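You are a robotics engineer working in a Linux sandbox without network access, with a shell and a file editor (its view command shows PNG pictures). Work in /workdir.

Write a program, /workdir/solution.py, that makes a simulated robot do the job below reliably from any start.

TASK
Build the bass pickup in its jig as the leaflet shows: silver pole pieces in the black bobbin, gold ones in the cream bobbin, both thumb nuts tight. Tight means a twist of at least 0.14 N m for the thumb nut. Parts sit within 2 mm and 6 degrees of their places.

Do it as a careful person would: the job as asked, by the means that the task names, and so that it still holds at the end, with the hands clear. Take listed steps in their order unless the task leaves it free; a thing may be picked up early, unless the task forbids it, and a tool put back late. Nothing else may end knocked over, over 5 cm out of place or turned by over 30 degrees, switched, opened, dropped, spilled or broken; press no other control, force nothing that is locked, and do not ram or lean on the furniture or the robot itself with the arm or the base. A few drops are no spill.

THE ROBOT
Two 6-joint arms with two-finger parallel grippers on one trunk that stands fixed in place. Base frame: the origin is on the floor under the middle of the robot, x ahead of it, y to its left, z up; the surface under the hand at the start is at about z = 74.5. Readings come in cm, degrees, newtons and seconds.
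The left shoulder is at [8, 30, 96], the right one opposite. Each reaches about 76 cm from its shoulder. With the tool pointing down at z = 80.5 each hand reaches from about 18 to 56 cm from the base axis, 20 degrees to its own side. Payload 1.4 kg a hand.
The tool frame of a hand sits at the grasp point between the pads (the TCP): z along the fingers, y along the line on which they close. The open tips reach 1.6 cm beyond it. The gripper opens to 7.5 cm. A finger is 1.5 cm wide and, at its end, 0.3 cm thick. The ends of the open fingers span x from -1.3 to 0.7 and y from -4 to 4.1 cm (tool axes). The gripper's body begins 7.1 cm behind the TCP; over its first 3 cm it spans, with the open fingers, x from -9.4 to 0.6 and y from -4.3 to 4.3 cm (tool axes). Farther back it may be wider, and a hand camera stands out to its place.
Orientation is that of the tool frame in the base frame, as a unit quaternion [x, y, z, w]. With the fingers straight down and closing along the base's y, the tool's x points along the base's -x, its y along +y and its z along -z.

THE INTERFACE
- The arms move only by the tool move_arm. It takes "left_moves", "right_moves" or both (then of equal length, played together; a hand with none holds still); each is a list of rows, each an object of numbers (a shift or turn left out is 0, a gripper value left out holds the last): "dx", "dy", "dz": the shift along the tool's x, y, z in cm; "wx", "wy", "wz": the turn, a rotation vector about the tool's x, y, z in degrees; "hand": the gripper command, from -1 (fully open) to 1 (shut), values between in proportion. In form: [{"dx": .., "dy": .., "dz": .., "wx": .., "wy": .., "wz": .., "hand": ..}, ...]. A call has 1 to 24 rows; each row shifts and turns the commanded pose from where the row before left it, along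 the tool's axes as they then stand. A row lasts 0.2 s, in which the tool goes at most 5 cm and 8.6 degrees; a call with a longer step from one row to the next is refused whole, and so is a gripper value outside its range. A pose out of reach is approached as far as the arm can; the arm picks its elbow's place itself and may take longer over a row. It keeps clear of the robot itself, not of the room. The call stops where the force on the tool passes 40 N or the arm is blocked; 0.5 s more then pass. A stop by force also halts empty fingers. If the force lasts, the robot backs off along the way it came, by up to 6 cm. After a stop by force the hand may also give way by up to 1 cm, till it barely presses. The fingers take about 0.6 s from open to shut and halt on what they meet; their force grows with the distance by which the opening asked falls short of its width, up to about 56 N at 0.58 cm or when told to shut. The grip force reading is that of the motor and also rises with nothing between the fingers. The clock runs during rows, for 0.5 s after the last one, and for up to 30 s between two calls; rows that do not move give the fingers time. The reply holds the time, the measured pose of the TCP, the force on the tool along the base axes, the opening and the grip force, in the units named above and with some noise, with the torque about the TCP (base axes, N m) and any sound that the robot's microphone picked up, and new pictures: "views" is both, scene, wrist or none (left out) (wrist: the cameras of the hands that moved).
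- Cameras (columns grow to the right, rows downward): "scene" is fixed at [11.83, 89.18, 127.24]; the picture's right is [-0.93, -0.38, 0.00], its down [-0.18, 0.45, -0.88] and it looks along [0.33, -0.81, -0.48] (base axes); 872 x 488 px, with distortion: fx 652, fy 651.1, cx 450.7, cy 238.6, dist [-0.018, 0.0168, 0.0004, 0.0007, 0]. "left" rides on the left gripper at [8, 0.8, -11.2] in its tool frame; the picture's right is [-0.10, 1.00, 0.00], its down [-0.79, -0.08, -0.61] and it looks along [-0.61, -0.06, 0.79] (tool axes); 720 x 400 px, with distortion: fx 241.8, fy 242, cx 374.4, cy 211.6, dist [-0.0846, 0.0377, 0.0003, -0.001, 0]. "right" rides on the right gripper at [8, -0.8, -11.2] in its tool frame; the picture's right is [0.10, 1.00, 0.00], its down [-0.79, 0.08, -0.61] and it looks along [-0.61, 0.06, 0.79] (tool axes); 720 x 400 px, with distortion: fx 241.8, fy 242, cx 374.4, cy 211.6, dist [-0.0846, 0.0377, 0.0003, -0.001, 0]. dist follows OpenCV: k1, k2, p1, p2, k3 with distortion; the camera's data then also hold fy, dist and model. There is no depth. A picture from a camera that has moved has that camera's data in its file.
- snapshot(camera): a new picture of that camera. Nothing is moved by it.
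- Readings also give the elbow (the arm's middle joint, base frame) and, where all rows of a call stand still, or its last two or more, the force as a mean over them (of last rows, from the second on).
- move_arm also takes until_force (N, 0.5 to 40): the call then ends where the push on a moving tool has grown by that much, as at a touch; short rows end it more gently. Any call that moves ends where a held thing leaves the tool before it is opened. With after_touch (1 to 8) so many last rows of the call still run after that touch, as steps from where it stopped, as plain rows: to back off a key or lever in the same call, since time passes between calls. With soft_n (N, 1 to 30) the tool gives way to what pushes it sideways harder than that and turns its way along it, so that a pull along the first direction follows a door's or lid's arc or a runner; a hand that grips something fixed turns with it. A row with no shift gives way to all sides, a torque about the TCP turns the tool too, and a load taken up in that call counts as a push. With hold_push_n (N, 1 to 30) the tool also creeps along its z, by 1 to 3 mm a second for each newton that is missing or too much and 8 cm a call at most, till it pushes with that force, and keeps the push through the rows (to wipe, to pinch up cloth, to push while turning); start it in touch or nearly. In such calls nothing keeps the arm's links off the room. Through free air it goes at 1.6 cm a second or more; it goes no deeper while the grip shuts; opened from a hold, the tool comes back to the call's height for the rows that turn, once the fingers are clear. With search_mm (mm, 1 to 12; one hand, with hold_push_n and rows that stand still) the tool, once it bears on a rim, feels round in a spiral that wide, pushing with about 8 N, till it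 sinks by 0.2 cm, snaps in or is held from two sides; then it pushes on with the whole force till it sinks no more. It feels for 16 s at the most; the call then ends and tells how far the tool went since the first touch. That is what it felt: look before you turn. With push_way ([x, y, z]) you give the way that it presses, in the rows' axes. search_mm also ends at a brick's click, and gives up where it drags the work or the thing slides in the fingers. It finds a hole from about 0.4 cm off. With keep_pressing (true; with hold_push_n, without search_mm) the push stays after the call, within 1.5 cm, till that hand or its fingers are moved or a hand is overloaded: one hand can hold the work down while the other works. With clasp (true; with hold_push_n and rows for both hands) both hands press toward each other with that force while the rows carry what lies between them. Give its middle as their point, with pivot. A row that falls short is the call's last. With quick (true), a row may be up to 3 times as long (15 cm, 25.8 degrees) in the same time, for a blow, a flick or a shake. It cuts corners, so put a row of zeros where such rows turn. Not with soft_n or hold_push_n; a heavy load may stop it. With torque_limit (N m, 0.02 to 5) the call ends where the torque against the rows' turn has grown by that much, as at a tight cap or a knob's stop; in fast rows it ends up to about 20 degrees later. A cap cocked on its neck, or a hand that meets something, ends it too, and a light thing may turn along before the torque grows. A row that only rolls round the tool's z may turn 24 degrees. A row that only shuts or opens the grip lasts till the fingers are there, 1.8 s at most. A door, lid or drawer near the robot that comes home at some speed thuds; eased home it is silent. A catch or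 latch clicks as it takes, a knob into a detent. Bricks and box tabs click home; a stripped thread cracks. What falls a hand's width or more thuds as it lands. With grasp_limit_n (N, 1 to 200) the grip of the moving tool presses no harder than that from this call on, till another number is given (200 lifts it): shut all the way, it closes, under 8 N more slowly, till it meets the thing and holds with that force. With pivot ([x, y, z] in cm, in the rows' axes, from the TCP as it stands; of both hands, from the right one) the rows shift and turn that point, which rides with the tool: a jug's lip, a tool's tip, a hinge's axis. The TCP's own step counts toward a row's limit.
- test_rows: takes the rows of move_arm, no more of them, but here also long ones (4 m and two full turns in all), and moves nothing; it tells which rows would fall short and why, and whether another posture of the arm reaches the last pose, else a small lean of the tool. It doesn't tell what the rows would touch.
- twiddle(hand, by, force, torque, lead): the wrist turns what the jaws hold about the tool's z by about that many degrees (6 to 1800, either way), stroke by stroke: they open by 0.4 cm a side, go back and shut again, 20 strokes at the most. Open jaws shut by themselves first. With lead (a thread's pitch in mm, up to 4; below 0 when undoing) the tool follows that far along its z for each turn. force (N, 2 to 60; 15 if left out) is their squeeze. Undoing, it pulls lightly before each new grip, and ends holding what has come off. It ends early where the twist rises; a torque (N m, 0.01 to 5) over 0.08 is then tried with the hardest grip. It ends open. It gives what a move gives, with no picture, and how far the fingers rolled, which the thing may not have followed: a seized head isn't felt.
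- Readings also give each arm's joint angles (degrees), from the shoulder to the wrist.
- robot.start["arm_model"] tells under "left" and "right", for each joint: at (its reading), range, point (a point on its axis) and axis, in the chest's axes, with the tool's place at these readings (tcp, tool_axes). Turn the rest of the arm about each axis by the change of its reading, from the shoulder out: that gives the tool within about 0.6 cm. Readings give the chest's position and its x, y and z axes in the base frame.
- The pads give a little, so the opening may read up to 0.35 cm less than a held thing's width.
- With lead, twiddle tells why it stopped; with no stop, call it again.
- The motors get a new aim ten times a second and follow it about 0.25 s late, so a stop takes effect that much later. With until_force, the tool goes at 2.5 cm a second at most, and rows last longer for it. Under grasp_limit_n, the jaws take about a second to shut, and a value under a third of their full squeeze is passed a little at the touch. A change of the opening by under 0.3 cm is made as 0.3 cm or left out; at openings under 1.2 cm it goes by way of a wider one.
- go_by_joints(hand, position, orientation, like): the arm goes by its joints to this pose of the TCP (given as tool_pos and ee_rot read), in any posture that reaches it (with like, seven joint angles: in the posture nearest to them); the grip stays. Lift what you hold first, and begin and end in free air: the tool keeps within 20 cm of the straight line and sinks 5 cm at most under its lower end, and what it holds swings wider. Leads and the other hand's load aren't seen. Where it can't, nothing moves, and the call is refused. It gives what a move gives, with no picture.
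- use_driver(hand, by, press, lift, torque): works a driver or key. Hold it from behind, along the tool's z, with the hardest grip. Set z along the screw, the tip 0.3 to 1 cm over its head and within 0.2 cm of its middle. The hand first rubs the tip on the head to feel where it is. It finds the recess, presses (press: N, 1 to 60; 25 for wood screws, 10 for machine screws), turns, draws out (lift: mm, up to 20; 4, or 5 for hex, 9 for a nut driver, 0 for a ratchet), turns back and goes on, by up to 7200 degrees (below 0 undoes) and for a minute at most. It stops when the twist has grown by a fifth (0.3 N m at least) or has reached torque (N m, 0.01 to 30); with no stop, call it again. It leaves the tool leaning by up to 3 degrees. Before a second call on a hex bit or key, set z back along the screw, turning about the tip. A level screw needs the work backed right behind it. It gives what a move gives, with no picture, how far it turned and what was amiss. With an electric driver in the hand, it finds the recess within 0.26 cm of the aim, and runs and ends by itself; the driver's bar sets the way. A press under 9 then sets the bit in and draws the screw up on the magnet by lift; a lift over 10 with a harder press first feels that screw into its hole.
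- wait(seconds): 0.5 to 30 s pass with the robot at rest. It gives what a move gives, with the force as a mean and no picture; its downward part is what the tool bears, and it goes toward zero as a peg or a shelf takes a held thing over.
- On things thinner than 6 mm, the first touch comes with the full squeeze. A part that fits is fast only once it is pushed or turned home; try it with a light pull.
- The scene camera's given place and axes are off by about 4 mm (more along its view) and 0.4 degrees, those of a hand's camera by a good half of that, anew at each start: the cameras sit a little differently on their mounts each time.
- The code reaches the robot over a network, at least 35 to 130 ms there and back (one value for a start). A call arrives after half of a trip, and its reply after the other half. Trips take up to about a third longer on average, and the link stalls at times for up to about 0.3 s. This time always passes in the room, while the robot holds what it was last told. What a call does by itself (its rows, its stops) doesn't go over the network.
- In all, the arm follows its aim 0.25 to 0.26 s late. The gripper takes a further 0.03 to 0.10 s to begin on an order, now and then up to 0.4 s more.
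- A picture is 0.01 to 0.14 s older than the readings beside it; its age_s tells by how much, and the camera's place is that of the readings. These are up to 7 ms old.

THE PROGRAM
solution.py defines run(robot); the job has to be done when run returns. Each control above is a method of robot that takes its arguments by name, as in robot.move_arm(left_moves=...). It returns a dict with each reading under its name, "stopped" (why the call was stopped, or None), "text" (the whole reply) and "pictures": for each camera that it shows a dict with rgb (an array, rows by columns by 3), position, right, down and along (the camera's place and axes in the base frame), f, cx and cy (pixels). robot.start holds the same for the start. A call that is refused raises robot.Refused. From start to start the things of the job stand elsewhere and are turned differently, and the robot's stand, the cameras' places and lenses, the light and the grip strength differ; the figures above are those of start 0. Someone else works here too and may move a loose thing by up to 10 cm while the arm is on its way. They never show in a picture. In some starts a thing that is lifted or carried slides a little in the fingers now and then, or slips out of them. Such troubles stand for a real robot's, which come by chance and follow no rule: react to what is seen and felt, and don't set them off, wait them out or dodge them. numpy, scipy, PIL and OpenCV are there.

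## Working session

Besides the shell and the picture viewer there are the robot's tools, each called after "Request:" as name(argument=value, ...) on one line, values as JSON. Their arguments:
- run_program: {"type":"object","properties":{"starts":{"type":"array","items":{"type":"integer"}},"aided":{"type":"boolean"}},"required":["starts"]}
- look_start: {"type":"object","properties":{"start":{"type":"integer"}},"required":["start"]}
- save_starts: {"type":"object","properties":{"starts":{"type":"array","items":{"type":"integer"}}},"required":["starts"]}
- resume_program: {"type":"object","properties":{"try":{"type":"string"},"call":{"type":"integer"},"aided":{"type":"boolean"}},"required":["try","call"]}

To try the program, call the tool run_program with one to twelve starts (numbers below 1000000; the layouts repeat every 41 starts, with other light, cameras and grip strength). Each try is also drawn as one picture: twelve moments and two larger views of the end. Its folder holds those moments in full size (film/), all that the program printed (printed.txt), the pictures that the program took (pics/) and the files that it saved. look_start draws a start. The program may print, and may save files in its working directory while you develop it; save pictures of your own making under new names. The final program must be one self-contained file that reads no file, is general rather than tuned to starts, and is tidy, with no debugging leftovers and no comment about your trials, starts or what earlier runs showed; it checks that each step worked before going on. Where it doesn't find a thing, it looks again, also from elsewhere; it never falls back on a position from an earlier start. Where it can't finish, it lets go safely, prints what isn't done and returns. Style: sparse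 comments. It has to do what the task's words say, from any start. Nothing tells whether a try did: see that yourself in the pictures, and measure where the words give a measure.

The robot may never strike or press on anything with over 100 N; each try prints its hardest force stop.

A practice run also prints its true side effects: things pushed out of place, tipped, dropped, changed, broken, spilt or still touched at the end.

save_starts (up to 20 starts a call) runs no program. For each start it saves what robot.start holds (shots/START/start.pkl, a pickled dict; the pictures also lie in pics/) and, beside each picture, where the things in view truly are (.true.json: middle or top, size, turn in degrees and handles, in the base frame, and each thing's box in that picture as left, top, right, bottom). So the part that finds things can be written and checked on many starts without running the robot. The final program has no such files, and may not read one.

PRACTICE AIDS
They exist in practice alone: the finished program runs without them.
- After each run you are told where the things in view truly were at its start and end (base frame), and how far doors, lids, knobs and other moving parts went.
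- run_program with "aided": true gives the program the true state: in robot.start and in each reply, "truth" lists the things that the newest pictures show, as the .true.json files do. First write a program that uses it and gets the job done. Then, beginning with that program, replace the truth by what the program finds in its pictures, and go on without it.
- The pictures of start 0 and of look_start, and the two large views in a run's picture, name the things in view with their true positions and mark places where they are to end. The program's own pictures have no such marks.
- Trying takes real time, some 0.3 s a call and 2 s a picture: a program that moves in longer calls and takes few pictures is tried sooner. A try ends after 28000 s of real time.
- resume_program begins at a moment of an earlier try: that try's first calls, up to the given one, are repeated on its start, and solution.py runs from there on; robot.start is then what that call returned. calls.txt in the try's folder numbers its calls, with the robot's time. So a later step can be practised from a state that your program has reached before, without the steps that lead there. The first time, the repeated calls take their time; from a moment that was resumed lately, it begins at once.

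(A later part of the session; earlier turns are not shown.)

Request:
run_program(starts=[307,308,309,310,313,314,324,325], aided=true)

```text
start 307: the program ran to its end; ended at 1305 s after 921 calls; force stops 0; side effects: none; picture: runs/076_start307/film.png
truly, at the start (base frame, cm): wound bobbin middle [35.7, 44.3, 75.6], turned -49.0 degrees; pole piece middle [27.5, 23.5, 75.6], turned 83.0 degrees; pole piece middle [36.4, -8.7, 76.5], turned 145.0 degrees; pole piece middle [52.6, 22.6, 76.5], turned -108.0 degrees; pole piece middle [37.8, 27.7, 76.5], turned -127.0 degrees; wound bobbin middle [65.1, 22.9, 75.1], turned -98.0 degrees; pole piece middle [39.4, 1.3, 76.5], turned 64.0 degrees; pole piece middle [44.3, -22.0, 75.6], turned -12.0 degrees; pole piece middle [39.6, -10.0, 76.5], turned 100.0 degrees; pole piece middle [46.6, 20.2, 76.5], turned -62.0 degrees; bass pickup cover middle [57.0, -10.0, 76.4], turned -95.0 degrees; thumb nut middle [36.2, 13.9, 76.5], turned 161.0 degrees; thumb nut middle [46.6, -13.8, 76.5], turned -129.0 degrees; pickup baseplate middle [49.5, 10.0, 78.2], turned -90.0 degrees; pickup kit board middle [49.5, 10.0, 76.1], turned -90.0 degrees
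truly, at the end (base frame, cm): wound bobbin middle [48.3, 9.9, 78.3], turned -90.0 degrees; pole piece middle [48.3, 7.1, 78.8], turned -153.0 degrees; pole piece middle [48.3, 12.8, 78.8], turned 170.0 degrees; pole piece middle [48.4, 10.9, 78.8], turned -145.0 degrees; pole piece middle [48.3, 9.0, 78.8], turned 161.0 degrees; pole piece middle [50.7, 9.0, 78.8], turned -64.0 degrees; pole piece middle [50.7, 12.8, 78.8], turned -77.0 degrees; pole piece middle [50.7, 10.9, 78.8], turned 124.0 degrees; pole piece middle [50.7, 7.1, 78.8], turned -56.0 degrees; bass pickup cover middle [49.5, 9.9, 78.7], turned -90.0 degrees; thumb nut middle [49.5, 3.8, 79.9], turned -51.0 degrees; thumb nut middle [49.5, 16.0, 79.9], turned 0.0 degrees; yellow band t-shirt middle [51.2, 60.8, 78.0], its own corners (two of the hem, then the upper outer ends) [[55.4, 63.4, 74.6], [51.5, 59.7, 74.6], [39.9, 63.5, 74.6], [48.2, 64.4, 74.6]], the middle of its top edge [48.1, 62.9, 80.3], 16% lying open
truly, parts that move: piano eighth octave c key slides from 0 (shut) to 10 (open) mm: -0 at the start, -0 to -0 on the way, -0 at the end; piano seventh octave b key slides from 0 (shut) to 10 (open) mm: -0 at the start, -0 to -0 on the way, -0 at the end
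fitted 13 failures 9 calls 921

start 308: the program ran to its end; ended at 1694 s after 1161 calls; force stops 0; side effects: none; picture: runs/076_start308/film.png
truly, at the start (base frame, cm): wound bobbin middle [39.1, 14.2, 75.6], turned 86.0 degrees; pole piece middle [51.1, 35.0, 75.6], turned -42.0 degrees; pole piece middle [41.2, -7.0, 76.5], turned 92.0 degrees; pole piece middle [32.1, 21.7, 75.6], turned -121.0 degrees; pole piece middle [45.9, 11.3, 76.5], turned -116.0 degrees; wound bobbin middle [62.6, -1.3, 76.0], turned 49.0 degrees; pole piece middle [42.2, -19.8, 76.5], turned -165.0 degrees; pole piece middle [39.8, -27.9, 75.0], turned 91.0 degrees; pole piece middle [45.5, -24.4, 76.5], turned 127.0 degrees; pole piece middle [52.9, 9.0, 76.5], turned 123.0 degrees; bass pickup cover middle [62.5, -16.0, 76.4], turned -67.0 degrees; thumb nut middle [52.2, -25.0, 76.5], turned -157.0 degrees; thumb nut middle [40.2, -34.0, 75.6], turned -146.0 degrees; pickup baseplate middle [54.5, 0.0, 78.2], turned -90.0 degrees; pickup kit board middle [54.5, 0.0, 76.1], turned -90.0 degrees
truly, at the end (base frame, cm): wound bobbin middle [53.3, 0.0, 78.3], turned -90.0 degrees; pole piece middle [53.3, -1.0, 78.8], turned -49.0 degrees; pole piece middle [53.3, -2.9, 78.8], turned 91.0 degrees; pole piece middle [53.3, 2.8, 78.8], turned -60.0 degrees; pole piece middle [53.3, 0.9, 78.8], turned 104.0 degrees; wound bobbin middle [55.7, -0.1, 78.6], turned 91.0 degrees; pole piece middle [55.7, 0.9, 78.8], turned 156.0 degrees; pole piece middle [55.7, -1.0, 78.8], turned -59.0 degrees; pole piece middle [55.7, 2.8, 78.8], turned -110.0 degrees; bass pickup cover middle [57.8, -5.1, 78.6], turned -94.0 degrees; thumb nut middle [52.3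, -25.2, 76.5], turned -67.0 degrees; thumb nut middle [40.2, -34.0, 75.6], turned -146.0 degrees; yellow band t-shirt middle [56.2, 50.8, 78.0], its own corners (two of the hem, then the upper outer ends) [[60.4, 53.4, 74.6], [56.5, 49.7, 74.6], [44.9, 53.5, 74.6], [53.2, 54.4, 74.6]], the middle of its top edge [53.0, 52.9, 80.3], 16% lying open
truly, parts that move: piano eighth octave c key slides from 0 (shut) to 10 (open) mm: -0 at the start, -0 to -0 on the way, -0 at the end; piano seventh octave b key slides from 0 (shut) to 10 (open) mm: -0 at the start, -0 to -0 on the way, -0 at the end; piano seventh octave a key slides from 0 (shut) to 10 (open) mm: -0 at the start, -0 to -0 on the way, -0 at the end
fitted 10 failures 6 calls 1161

start 309: the program ran to its end; ended at 1327 s after 950 calls; force stops 0; side effects: none; picture: runs/076_start309/film.png
truly, at the start (base frame, cm): wound bobbin middle [50.7, 24.0, 76.0], turned -97.0 degrees; pole piece middle [34.8, 25.6, 75.0], turned 86.0 degrees; pole piece middle [36.3, -4.6, 76.5], turned 45.0 degrees; pole piece middle [38.9, 13.7, 76.5], turned 73.0 degrees; pole piece middle [31.9, 19.1, 75.6], turned -68.0 degrees; wound bobbin middle [59.1, 6.1, 76.0], turned -148.0 degrees; pole piece middle [38.5, -22.6, 76.5], turned -4.0 degrees; pole piece middle [44.2, -5.9, 76.5], turned -134.0 degrees; pole piece middle [36.3, -11.4, 76.5], turned 75.0 degrees; pole piece middle [38.8, 28.9, 76.5], turned -151.0 degrees; bass pickup cover middle [57.0, -15.0, 76.4], turned -95.0 degrees; thumb nut middle [47.8, -24.0, 76.4], turned -116.0 degrees; thumb nut middle [40.9, 1.7, 76.5], turned -88.0 degrees; pickup baseplate middle [49.5, 5.0, 78.2], turned -90.0 degrees; pickup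 kit board middle [49.5, 5.0, 76.1], turned -90.0 degrees
truly, at the end (base frame, cm): wound bobbin middle [48.3, 5.0, 78.3], turned -90.0 degrees; pole piece middle [48.3, 7.9, 78.8], turned 137.0 degrees; pole piece middle [48.3, 2.2, 78.8], turned -169.0 degrees; pole piece middle [48.3, 6.0, 78.8], turned 59.0 degrees; pole piece middle [48.3, 4.1, 78.8], turned 58.0 degrees; pole piece middle [50.7, 4.0, 78.8], turned 155.0 degrees; pole piece middle [50.6, 5.9, 78.8], turned -144.0 degrees; pole piece middle [50.7, 2.1, 78.8], turned 100.0 degrees; pole piece middle [50.6, 7.9, 78.8], turned -80.0 degrees; bass pickup cover middle [49.5, 5.0, 78.7], turned -90.0 degrees; thumb nut middle [49.5, 11.1, 79.9], turned 110.0 degrees; thumb nut middle [49.5, -1.1, 79.9], turned 137.0 degrees; yellow band t-shirt middle [51.2, 55.8, 78.0], its own corners (two of the hem, then the upper outer ends) [[55.4, 58.4, 74.6], [51.5, 54.7, 74.6], [39.9, 58.5, 74.6], [48.2, 59.4, 74.6]], the middle of its top edge [48.0, 57.9, 80.3], 16% lying open
truly, parts that move: piano eighth octave c key slides from 0 (shut) to 10 (open) mm: -0 at the start, -0 to -0 on the way, -0 at the end
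fitted 13 failures 9 calls 950

start 310: the program ran to its end; ended at 1441 s after 1087 calls; force stops 0; side effects: none; picture: runs/076_start310/film.png
truly, at the start (base frame, cm): wound bobbin middle [48.0, 37.0, 75.9], turned 93.0 degrees; pole piece middle [50.4, 21.7, 76.5], turned -156.0 degrees; pole piece middle [46.7, -21.2, 76.5], turned 156.0 degrees; pole piece middle [42.7, 27.3, 75.6], turned -21.0 degrees; pole piece middle [50.5, 13.0, 76.5], turned -146.0 degrees; wound bobbin middle [75.0, 8.4, 75.1], turned 87.0 degrees; pole piece middle [40.9, -2.7, 75.6], turned -8.0 degrees; pole piece middle [49.8, -3.6, 76.5], turned -85.0 degrees; pole piece middle [46.8, -16.5, 76.5], turned -73.0 degrees; pole piece middle [50.5, 9.3, 76.5], turned 17.0 degrees; bass pickup cover middle [67.1, -16.8, 76.4], turned -112.0 degrees; thumb nut middle [51.3, 0.4, 76.5], turned -127.0 degrees; thumb nut middle [58.8, -13.3, 76.5], turned -162.0 degrees; pickup baseplate middle [59.5, 5.0, 78.2], turned -90.0 degrees; pickup kit board middle [59.5, 5.0, 76.1], turned -90.0 degrees
truly, at the end (base frame, cm): pole piece middle [58.3, 2.1, 78.8], turned 97.0 degrees; pole piece middle [58.3, 5.9, 78.8], turned -123.0 degrees; pole piece middle [58.3, 7.8, 78.8], turned -149.0 degrees; pole piece middle [58.3, 4.0, 78.8], turned -131.0 degrees; pole piece middle [60.7, 2.1, 78.8], turned 71.0 degrees; pole piece middle [60.7, 5.9, 78.8], turned -34.0 degrees; pole piece middle [60.7, 4.0, 78.8], turned -65.0 degrees; pole piece middle [60.7, 7.8, 78.8], turned 95.0 degrees; bass pickup cover middle [59.5, 5.0, 78.7], turned -90.0 degrees; thumb nut middle [59.5, -1.2, 79.9], turned 88.0 degrees; thumb nut middle [59.5, 11.0, 79.9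], turned -142.0 degrees
truly, parts that move: piano eighth octave c key slides from 0 (shut) to 10 (open) mm: -0 at the start, -0 to -0 on the way, -0 at the end; piano seventh octave b key slides from 0 (shut) to 10 (open) mm: -0 at the start, -0 to -0 on the way, -0 at the end; piano seventh octave a key slides from 0 (shut) to 10 (open) mm: -0 at the start, -0 to -0 on the way, -0 at the end
fitted 13 failures 8 calls 1087

start 313: the program ran to its end; ended at 1302 s after 951 calls; force stops 0; side effects: none; picture: runs/076_start313/film.png
truly, at the start (base frame, cm): wound bobbin middle [33.5, 23.5, 75.1], turned 47.0 degrees; pole piece middle [56.1, 9.3, 76.5], turned -147.0 degrees; pole piece middle [45.6, -29.3, 76.5], turned 37.0 degrees; pole piece middle [44.0, 17.3, 76.5], turned 139.0 degrees; pole piece middle [42.0, 8.7, 76.5], turned 136.0 degrees; wound bobbin middle [64.4, 6.4, 76.0], turned 63.0 degrees; pole piece middle [39.7, -15.8, 75.0], turned -91.0 degrees; pole piece middle [44.2, -13.3, 76.5], turned -60.0 degrees; pole piece middle [44.6, -24.5, 76.5], turned 8.0 degrees; pole piece middle [42.6, 6.0, 76.5], turned -12.0 degrees; bass pickup cover middle [63.3, -15.4, 76.4], turned -27.0 degrees; thumb nut middle [52.0, -15.6, 76.4], turned 8.0 degrees; thumb nut middle [44.4, -5.6, 76.5], turned 85.0 degrees; pickup baseplate middle [54.5, 0.0, 78.2], turned -90.0 degrees; pickup kit board middle [54.5, 0.0, 76.1], turned -90.0 degrees
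truly, at the end (base frame, cm): pole piece middle [53.3, 2.9, 78.8], turned -123.0 degrees; pole piece middle [53.3, -1.0, 78.8], turned -88.0 degrees; pole piece middle [53.3, -2.9, 78.8], turned -115.0 degrees; pole piece middle [53.3, 0.9, 78.8], turned -162.0 degrees; pole piece middle [55.7, -1.0, 78.8], turned -124.0 degrees; pole piece middle [55.7, 0.9, 78.8], turned -89.0 degrees; pole piece middle [55.7, -2.9, 78.8], turned 31.0 degrees; pole piece middle [55.7, 2.8, 78.8], turned -109.0 degrees; bass pickup cover middle [54.4, 0.1, 78.7], turned -90.0 degrees; thumb nut middle [54.5, -6.1, 79.9], turned -165.0 degrees; thumb nut middle [54.5, 6.1, 79.9], turned 38.0 degrees; yellow band t-shirt middle [56.2, 50.8, 78.0], its own corners (two of the hem, then the upper outer ends) [[60.4, 53.5, 74.6], [56.4, 49.8, 74.6], [44.9, 53.5, 74.6], [53.2, 54.4, 74.6]], the middle of its top edge [53.0, 52.9, 80.3], 16% lying open
truly, parts that move: piano seventh octave b key slides from 0 (shut) to 10 (open) mm: -0 at the start, -0 to -0 on the way, -0 at the end; piano eighth octave c key slides from 0 (shut) to 10 (open) mm: -0 at the start, -0 to -0 on the way, -0 at the end; piano seventh octave a key slides from 0 (shut) to 10 (open) mm: -0 at the start, -0 to -0 on the way, -0 at the end
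fitted 13 failures 7 calls 951

start 314: the program ran to its end; ended at 383 s after 223 calls; force stops 0; side effects: none; picture: runs/076_start314/film.png
truly, at the start (base frame, cm): wound bobbin middle [45.9, 35.0, 75.6], turned -94.0 degrees; pole piece middle [36.2, 14.2, 75.6], turned -165.0 degrees; pole piece middle [45.7, -19.6, 76.5], turned 149.0 degrees; pole piece middle [46.7, 7.1, 76.5], turned -155.0 degrees; pole piece middle [41.3, 12.0, 76.5], turned 67.0 degrees; wound bobbin middle [65.7, -0.9, 76.0], turned -5.0 degrees; pole piece middle [44.9, -30.5, 76.5], turned 11.0 degrees; pole piece middle [47.3, -8.0, 76.5], turned 19.0 degrees; pole piece middle [38.3, -8.1, 75.6], turned -72.0 degrees; pole piece middle [39.8, 5.3, 75.0], turned -92.0 degrees; bass pickup cover middle [63.6, -18.0, 76.4], turned 58.0 degrees; thumb nut middle [46.4, -0.7, 76.5], turned 99.0 degrees; thumb nut middle [52.0, -9.7, 76.5], turned -3.0 degrees; pickup baseplate middle [54.5, 0.0, 78.2], turned -90.0 degrees; pickup kit board middle [54.5, 0.0, 76.1], turned -90.0 degrees
truly, at the end (base frame, cm): wound bobbin middle [54.0, 5.2, 79.2], turned -91.0 degrees; pole piece middle [36.2, 14.2, 75.6], turned -165.0 degrees; pole piece middle [45.7, -19.6, 76.5], turned 149.0 degrees; pole piece middle [46.7, 7.1, 76.5], turned -155.0 degrees; pole piece middle [41.3, 12.0, 76.5], turned 67.0 degrees; wound bobbin middle [55.7, 0.0, 78.3], turned 90.0 degrees; pole piece middle [44.9, -30.5, 76.5], turned 11.0 degrees; pole piece middle [47.3, -8.0, 76.5], turned 19.0 degrees; pole piece middle [38.3, -8.1, 75.6], turned -72.0 degrees; pole piece middle [39.8, 5.3, 75.0], turned -92.0 degrees; bass pickup cover middle [63.6, -18.0,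 76.4], turned 58.0 degrees; thumb nut middle [46.6, -0.6, 76.5], turned 13.0 degrees; thumb nut middle [52.1, -9.6, 76.4], turned 66.0 degrees; yellow band t-shirt middle [56.2, 50.8, 78.0], its own corners (two of the hem, then the upper outer ends) [[60.4, 53.5, 74.6], [56.4, 49.8, 74.6], [44.9, 53.5, 74.6], [53.2, 54.4, 74.6]], the middle of its top edge [53.0, 52.9, 80.3], 16% lying open
truly, parts that move: piano eighth octave c key slides from 0 (shut) to 10 (open) mm: -0 at the start, -0 to -0 on the way, -0 at the end; piano seventh octave b key slides from 0 (shut) to 10 (open) mm: -0 at the start, -0 to -0 on the way, -0 at the end; piano seventh octave a key slides from 0 (shut) to 10 (open) mm: -0 at the start, -0 to -0 on the way, -0 at the end
fitted 1 failures 5 calls 223

start 324: the program ran to its end; ended at 1172 s after 815 calls; force stops 0; side effects: none; picture: runs/076_start324/film.png
truly, at the start (base frame, cm): wound bobbin middle [35.2, 26.8, 75.9], turned -3.0 degrees; pole piece middle [41.5, 50.5, 75.6], turned -45.0 degrees; pole piece middle [36.4, -5.4, 76.5], turned -80.0 degrees; pole piece middle [46.9, 25.8, 76.5], turned 60.0 degrees; pole piece middle [35.5, 39.6, 75.6], turned -48.0 degrees; wound bobbin middle [57.8, 15.2, 76.0], turned -116.0 degrees; pole piece middle [37.1, -2.0, 76.5], turned 57.0 degrees; pole piece middle [37.5, -13.1, 76.5], turned -167.0 degrees; pole piece middle [43.5, 7.8, 76.5], turned 147.0 degrees; pole piece middle [38.3, 48.3, 75.6], turned 4.0 degrees; bass pickup cover middle [57.4, 2.7, 76.4], turned 178.0 degrees; thumb nut middle [36.5, 12.5, 76.5], turned 142.0 degrees; thumb nut middle [49.4, -5.3, 76.5], turned -46.0 degrees; pickup baseplate middle [49.5, 15.0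, 78.2], turned -90.0 degrees; pickup kit board middle [49.5, 15.0, 76.1], turned -90.0 degrees
truly, at the end (base frame, cm): wound bobbin middle [48.3, 15.0, 78.3], turned 90.0 degrees; pole piece middle [48.3, 12.2, 78.8], turned 97.0 degrees; pole piece middle [48.4, 17.9, 78.8], turned 24.0 degrees; pole piece middle [48.3, 14.1, 78.8], turned 23.0 degrees; pole piece middle [48.3, 16.0, 78.8], turned 41.0 degrees; pole piece middle [50.7, 15.9, 78.8], turned 79.0 degrees; pole piece middle [50.7, 14.0, 78.8], turned -153.0 degrees; pole piece middle [50.7, 12.1, 78.8], turned 124.0 degrees; pole piece middle [50.6, 17.9, 78.8], turned 134.0 degrees; bass pickup cover middle [49.5, 15.0, 78.7], turned 90.0 degrees; thumb nut middle [49.5, 21.1, 79.9], turned -60.0 degrees; thumb nut middle [49.5, 8.9, 79.9], turned 113.0 degrees; yellow band t-shirt middle [51.2, 65.8, 78.0], its own corners (two of the hem, then the upper outer ends) [[55.4, 68.5, 74.6], [51.4, 64.8, 74.6], [39.9, 68.5, 74.6], [48.2, 69.4, 74.6]], the middle of its top edge [48.0, 67.9, 80.3], 16% lying open
truly, parts that move: piano eighth octave c key slides from 0 (shut) to 10 (open) mm: -0 at the start, -0 to -0 on the way, -0 at the end; piano seventh octave b key slides from 0 (shut) to 10 (open) mm: -0 at the start, -0 to -0 on the way, -0 at the end
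fitted 13 failures 8 calls 815

start 325: the program ran to its end; ended at 1100 s after 776 calls; force stops 0; side effects: none; picture: runs/076_start325/film.png
truly, at the start (base frame, cm): wound bobbin middle [40.8, 8.2, 76.0], turned 34.0 degrees; pole piece middle [51.6, 7.1, 76.5], turned -32.0 degrees; pole piece middle [42.5, -15.8, 76.5], turned -173.0 degrees; pole piece middle [43.6, 16.4, 76.5], turned 72.0 degrees; pole piece middle [49.1, -0.4, 76.5], turned -120.0 degrees; wound bobbin middle [67.2, -2.1, 76.0], turned 83.0 degrees; pole piece middle [44.7, -13.1, 76.5], turned 6.0 degrees; pole piece middle [42.0, -31.8, 76.5], turned -139.0 degrees; pole piece middle [46.9, -11.3, 76.5], turned -3.0 degrees; pole piece middle [51.5, 4.2, 76.5], turned 26.0 degrees; bass pickup cover middle [62.0, -25.0, 76.4], turned -95.0 degrees; thumb nut middle [50.0, -14.8, 76.4], turned -19.0 degrees; thumb nut middle [53.5, -19.6, 76.4], turned -59.0 degrees; pickup baseplate middle [54.5, -5.0, 78.2], turned -90.0 degrees; pickup kit board middle [54.5, -5.0, 76.1], turned -90.0 degrees
truly, at the end (base frame, cm): wound bobbin middle [53.3, -5.1, 78.3], turned 90.0 degrees; pole piece middle [53.3, -4.1, 78.8], turned -27.0 degrees; pole piece middle [53.3, -6.0, 78.8], turned -140.0 degrees; pole piece middle [53.3, -7.9, 78.8], turned 34.0 degrees; pole piece middle [49.1, 1.1, 75.9], turned 167.0 degrees; wound bobbin middle [55.7, -5.1, 78.3], turned -90.0 degrees; pole piece middle [55.7, -4.1, 78.8], turned -53.0 degrees; pole piece middle [55.6, -2.3, 78.8], turned -177.0 degrees; pole piece middle [55.7, -6.0, 78.8], turned -8.0 degrees; pole piece middle [55.7, -7.9, 78.8], turned 146.0 degrees; bass pickup cover middle [62.0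, -25.0, 76.4], turned -95.0 degrees; thumb nut middle [50.1, -14.8, 76.4], turned -19.0 degrees; thumb nut middle [53.5, -19.6, 76.4], turned -59.0 degrees; yellow band t-shirt middle [56.2, 45.8, 78.0], its own corners (two of the hem, then the upper outer ends) [[60.4, 48.4, 74.6], [56.5, 44.7, 74.6], [44.9, 48.5, 74.6], [53.2, 49.4, 74.6]], the middle of its top edge [53.0, 47.9, 80.3], 16% lying open
truly, parts that move: piano eighth octave c key slides from 0 (shut) to 10 (open) mm: -0 at the start, -0 to -0 on the way, -0 at the end; piano seventh octave b key slides from 0 (shut) to 10 (open) mm: -0 at the start, -0 to -0 on the way, -0 at the end; piano seventh octave a key slides from 0 (shut) to 10 (open) mm: -0 at the start, -0 to -0 on the way, -0 at the end
fitted 9 failures 14 calls 776
```

```bash
cd /workdir; for d in runs/076*; do echo "=== $d"; grep "^DROP\|Trying\|False\|DONE\|Error\|!! stop" $d/log.txt | grep -v "again: dropped" | cut -c1-110; done
```

```text
=== runs/076_start307
DROP bobbin row 6 of 8 [1.12 0.4  6.09] TRUE[ 4.78  3.2  -5.49] t0 y-1 #75
DROP bobbin row 11 of 15 [-0.83  8.21  7.57] TRUE[ 2.03 -8.31 -4.67] t0 y0 #147
DROP pole row 6 of 13 [ -5.33 -16.49   4.95] TRUE[ 2.63 -4.21 -4.45] t90 y16 #247
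Trying again: the pole is of the other colour
DROP pole row 4 of 13 [-8.34 14.98  8.67] TRUE[-2.06  2.02 -7.57] t0 y-43 #511
DROP cover row 2 of 11 [  7.24 -20.13   7.49] TRUE[-0.34 -0.07 -6.49] t0 y-6 #649
DROP nut row 2 of 13 [-13.19   3.19   4.1 ] TRUE[-6.61 -2.19 -4.  ] t80 y78 #724
DROP nut row 7 of 8 [-9.03 -6.56  2.53] TRUE[ 1.83 -3.34 -1.53] t80 y42 #833
!! stopped stopped in row 3 (left hand): the held thing left the tool; the commanded pose is now the measured 
Trying again: stopped in row 3 (left hand): the held thing left the tool; the commanded pose is now the measur
DONE
=== runs/076_start308
DROP bobbin row 2 of 9 [ 6.51 -0.61  5.2 ] TRUE[ 1.39 -0.69 -4.6 ] t0 y-34 #83
DROP bobbin row 5 of 9 [-21.64   8.69   4.21] TRUE[ 6.04  5.61 -1.81] t90 y-5 #147
DROP pole row 4 of 21 [-11.35 -27.54   8.42] TRUE[-1.05 -0.16 -7.92] t90 y7 #307
DROP pole row 2 of 15 [-3.37 35.03  6.93] TRUE[-0.03 -0.13 -6.73] t0 y48 #538
DROP cover row 8 of 10 [-0.14  0.09  7.43] TRUE[ 3.74 -4.49 -4.03] t41 y3 #706
Trying again: a cover is lost
Trying again: no cover is to be found
Trying again: no cover is to be found
<<< cover False call 1160 t 1677 cpu 259 05:29
=== runs/076_start309
DROP bobbin row 5 of 12 [5.03 0.86 5.42] TRUE[ 2.07  0.24 -3.52] t20 y-40 #78
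DROP bobbin row 4 of 10 [ 1.38 12.66  7.67] TRUE[-0.38  6.14 -7.07] t0 y-7 #142
DROP pole row 5 of 15 [ -4.8  -21.74   9.2 ] TRUE[-5.   -5.56 -8.7 ] t90 y45 #244
Trying again: the pole is not where it was
DROP pole row 2 of 16 [-17.89  14.29   8.56] TRUE[ 0.19 -0.19 -8.36] t5 y22 #470
Trying again: the pole was missed by the fingers
DROP cover row 3 of 10 [  6.96 -17.05   7.96] TRUE[ 0.14 -3.05 -6.96] t0 y-5 #680
DROP nut row 3 of 10 [-9.29  0.23  4.26] TRUE[-1.61  2.77 -3.26] t79 y31 #764
DROP nut row 3 of 9 [ -3.86 -18.93   3.85] TRUE[ 2.06 -8.17 -2.85] t80 y25 #855
DONE
=== runs/076_start310
DROP bobbin row 22 of 31 [-22.22  39.69  15.12] TRUE[  2.92  -0.99 -15.42] t0 y1 #124
DROP bobbin row 3 of 14 [-9.26 30.21  7.58] TRUE[-2.34  2.19 -7.18] t9 y7 #212
DROP pole row 2 of 12 [-12.62 -21.61   7.72] TRUE[-0.18  0.21 -6.62] t0 y16 #309
DROP pole row 10 of 18 [-6.02  2.47  6.97] TRUE[-2.78  0.33 -6.47] t90 y24 #506
DROP cover row 4 of 11 [  5.82 -15.14   7.46] TRUE[ 1.18 -6.86 -6.46] t0 y-22 #731
DROP nut row 12 of 20 [-17.73 -14.01   4.35] TRUE[-2.97 -0.69 -4.25] t79 y58 #802
!! stopped stopped in row 3 (right hand): the held thing left the tool; the commanded pose is now the measured
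!! stopped stopped (right hand): the held thing left the tool; the commanded pose is now the measured one 827
Trying again: stopped in row 3 (right hand): the held thing left the tool; the commanded pose is now the measu
DROP nut row 6 of 11 [-13.45  -6.81   5.21] TRUE[ 3.65 -1.59 -4.21] t79 y44 #985
DONE
=== runs/076_start313
DROP bobbin row 4 of 8 [4.68 2.09 5.8 ] TRUE[ 3.52  3.61 -5.2 ] t0 y-22 #75
DROP bobbin row 12 of 17 [-3.1   7.93  8.02] TRUE[-1.8   3.77 -6.62] t0 y-18 #139
DROP pole row 9 of 25 [ -8.65 -14.36   8.23] TRUE[-1.65  1.06 -7.13] t0 y30 #258
DROP pole row 15 of 34 [ -8.89 -23.04   4.56] TRUE[-1.91 -0.96 -4.06] t90 y17 #485
DROP cover row 8 of 18 [ 5.16 -7.71  8.56] TRUE[ 1.44 -3.59 -6.16] t11 y50 #665
DROP nut row 8 of 19 [-2.82 -9.28  7.5 ] TRUE[-3.28  0.38 -6.  ] t180 y66 #727
DROP nut row 15 of 24 [-12.28  -2.11   3.93] TRUE[-0.12  0.71 -2.93] t80 y-18 #869
DONE
=== runs/076_start314
DROP bobbin row 11 of 18 [ -5.03 -39.57   6.18] TRUE[-0.07  1.67 -5.98] t90 y49 #76
Trying again: the bobbin is not where it was
Trying again: the bobbin is not where it was
DROP bobbin row 14 of 15 [-1.43  0.19  6.01] TRUE[ 2.63 -0.19 -3.11] t0 y0 #190
Trying again: the bobbin is not where it was
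<<< black bobbin False call 222 t 378 cpu 98 05:05
=== runs/076_start324
DROP bobbin row 5 of 6 [0.5  0.73 6.05] TRUE[ 2.2  -0.23 -2.75] t16 y-7 #77
DROP bobbin row 6 of 21 [-12.35  11.8    7.36] TRUE[-1.55  0.3  -6.76] t11 y-83 #145
DROP pole row 1 of 13 [-11.93 -28.1    6.31] TRUE[ 0.03 -0.   -5.21] t0 y-80 #242
DROP pole row 2 of 11 [-13.17 -20.42   8.01] TRUE[-1.73  1.32 -8.41] t90 y-35 #421
Trying again: the pole is not where it was
DROP cover row 8 of 20 [ 4.37 -5.4   8.5 ] TRUE[ 0.83 -1.8  -5.4 ] t19 y65 #593
DROP nut row 3 of 10 [ -2.92 -15.64   4.19] TRUE[ 2.22 -3.26 -3.19] t80 y89 #661
DROP nut row 15 of 19 [-10.62   0.33   4.11] TRUE[-1.08 -0.93 -3.11] t80 y-81 #750
DONE
=== runs/076_start325
DROP bobbin row 27 of 29 [-11.54 -40.24   3.57] TRUE[-4.16 -1.96 -3.87] t180 y2 #79
DROP bobbin row 12 of 20 [-7.06  3.94  6.33] TRUE[-1.84  0.06 -5.23] t90 y60 #145
DROP pole row 28 of 31 [ 1.54 -1.21  9.74] TRUE[-0.04 -0.39 -5.04] t0 y-6 #306
Trying again: the pole is of the other colour
Trying again: the pole is out of the hands' reach
Trying again: the pole is not where it was
Trying again: the pole is not where it was
Trying again: the pole is not where it was
DROP pole row 3 of 9 [-2.13  9.33  7.7 ] TRUE[-1.07  2.37 -6.6 ] t0 y57 #618
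Trying again: the pole is out of the hands' reach
Trying again: the pole is out of the hands' reach
Trying again: the pole is out of the hands' reach
Trying again: the pole is out of the hands' reach
Trying again: the pole is out of the hands' reach
<<< silver pole 4 False call 775 t 1092 cpu 171 05:20
```

```bash
cd /workdir; ls; wc -l src/*.py; ls runs | tail -12
```

```text
go
lg
old
pics
pk
runs
shots
snap
solution.py
src
st
start0
tmp
   259 src/arm.py
   415 src/bench.py
    89 src/board.py
    36 src/build.py
    44 src/cam.py
    22 src/clear.py
    28 src/dbg.py
   228 src/detect.py
    47 src/dev.py
   114 src/edges.py
    25 src/ex.py
   365 src/job.py
    80 src/kin.py
    17 src/mont.py
   199 src/plan.py
    12 src/rect.py
    98 src/rig.py
    81 src/room.py
   218 src/shapes.py
   126 src/xp.py
  2503 total
074_start323
075_start304
075_start305
075_start306
076_start307
076_start308
076_start309
076_start310
076_start313
076_start314
076_start324
076_start325
```

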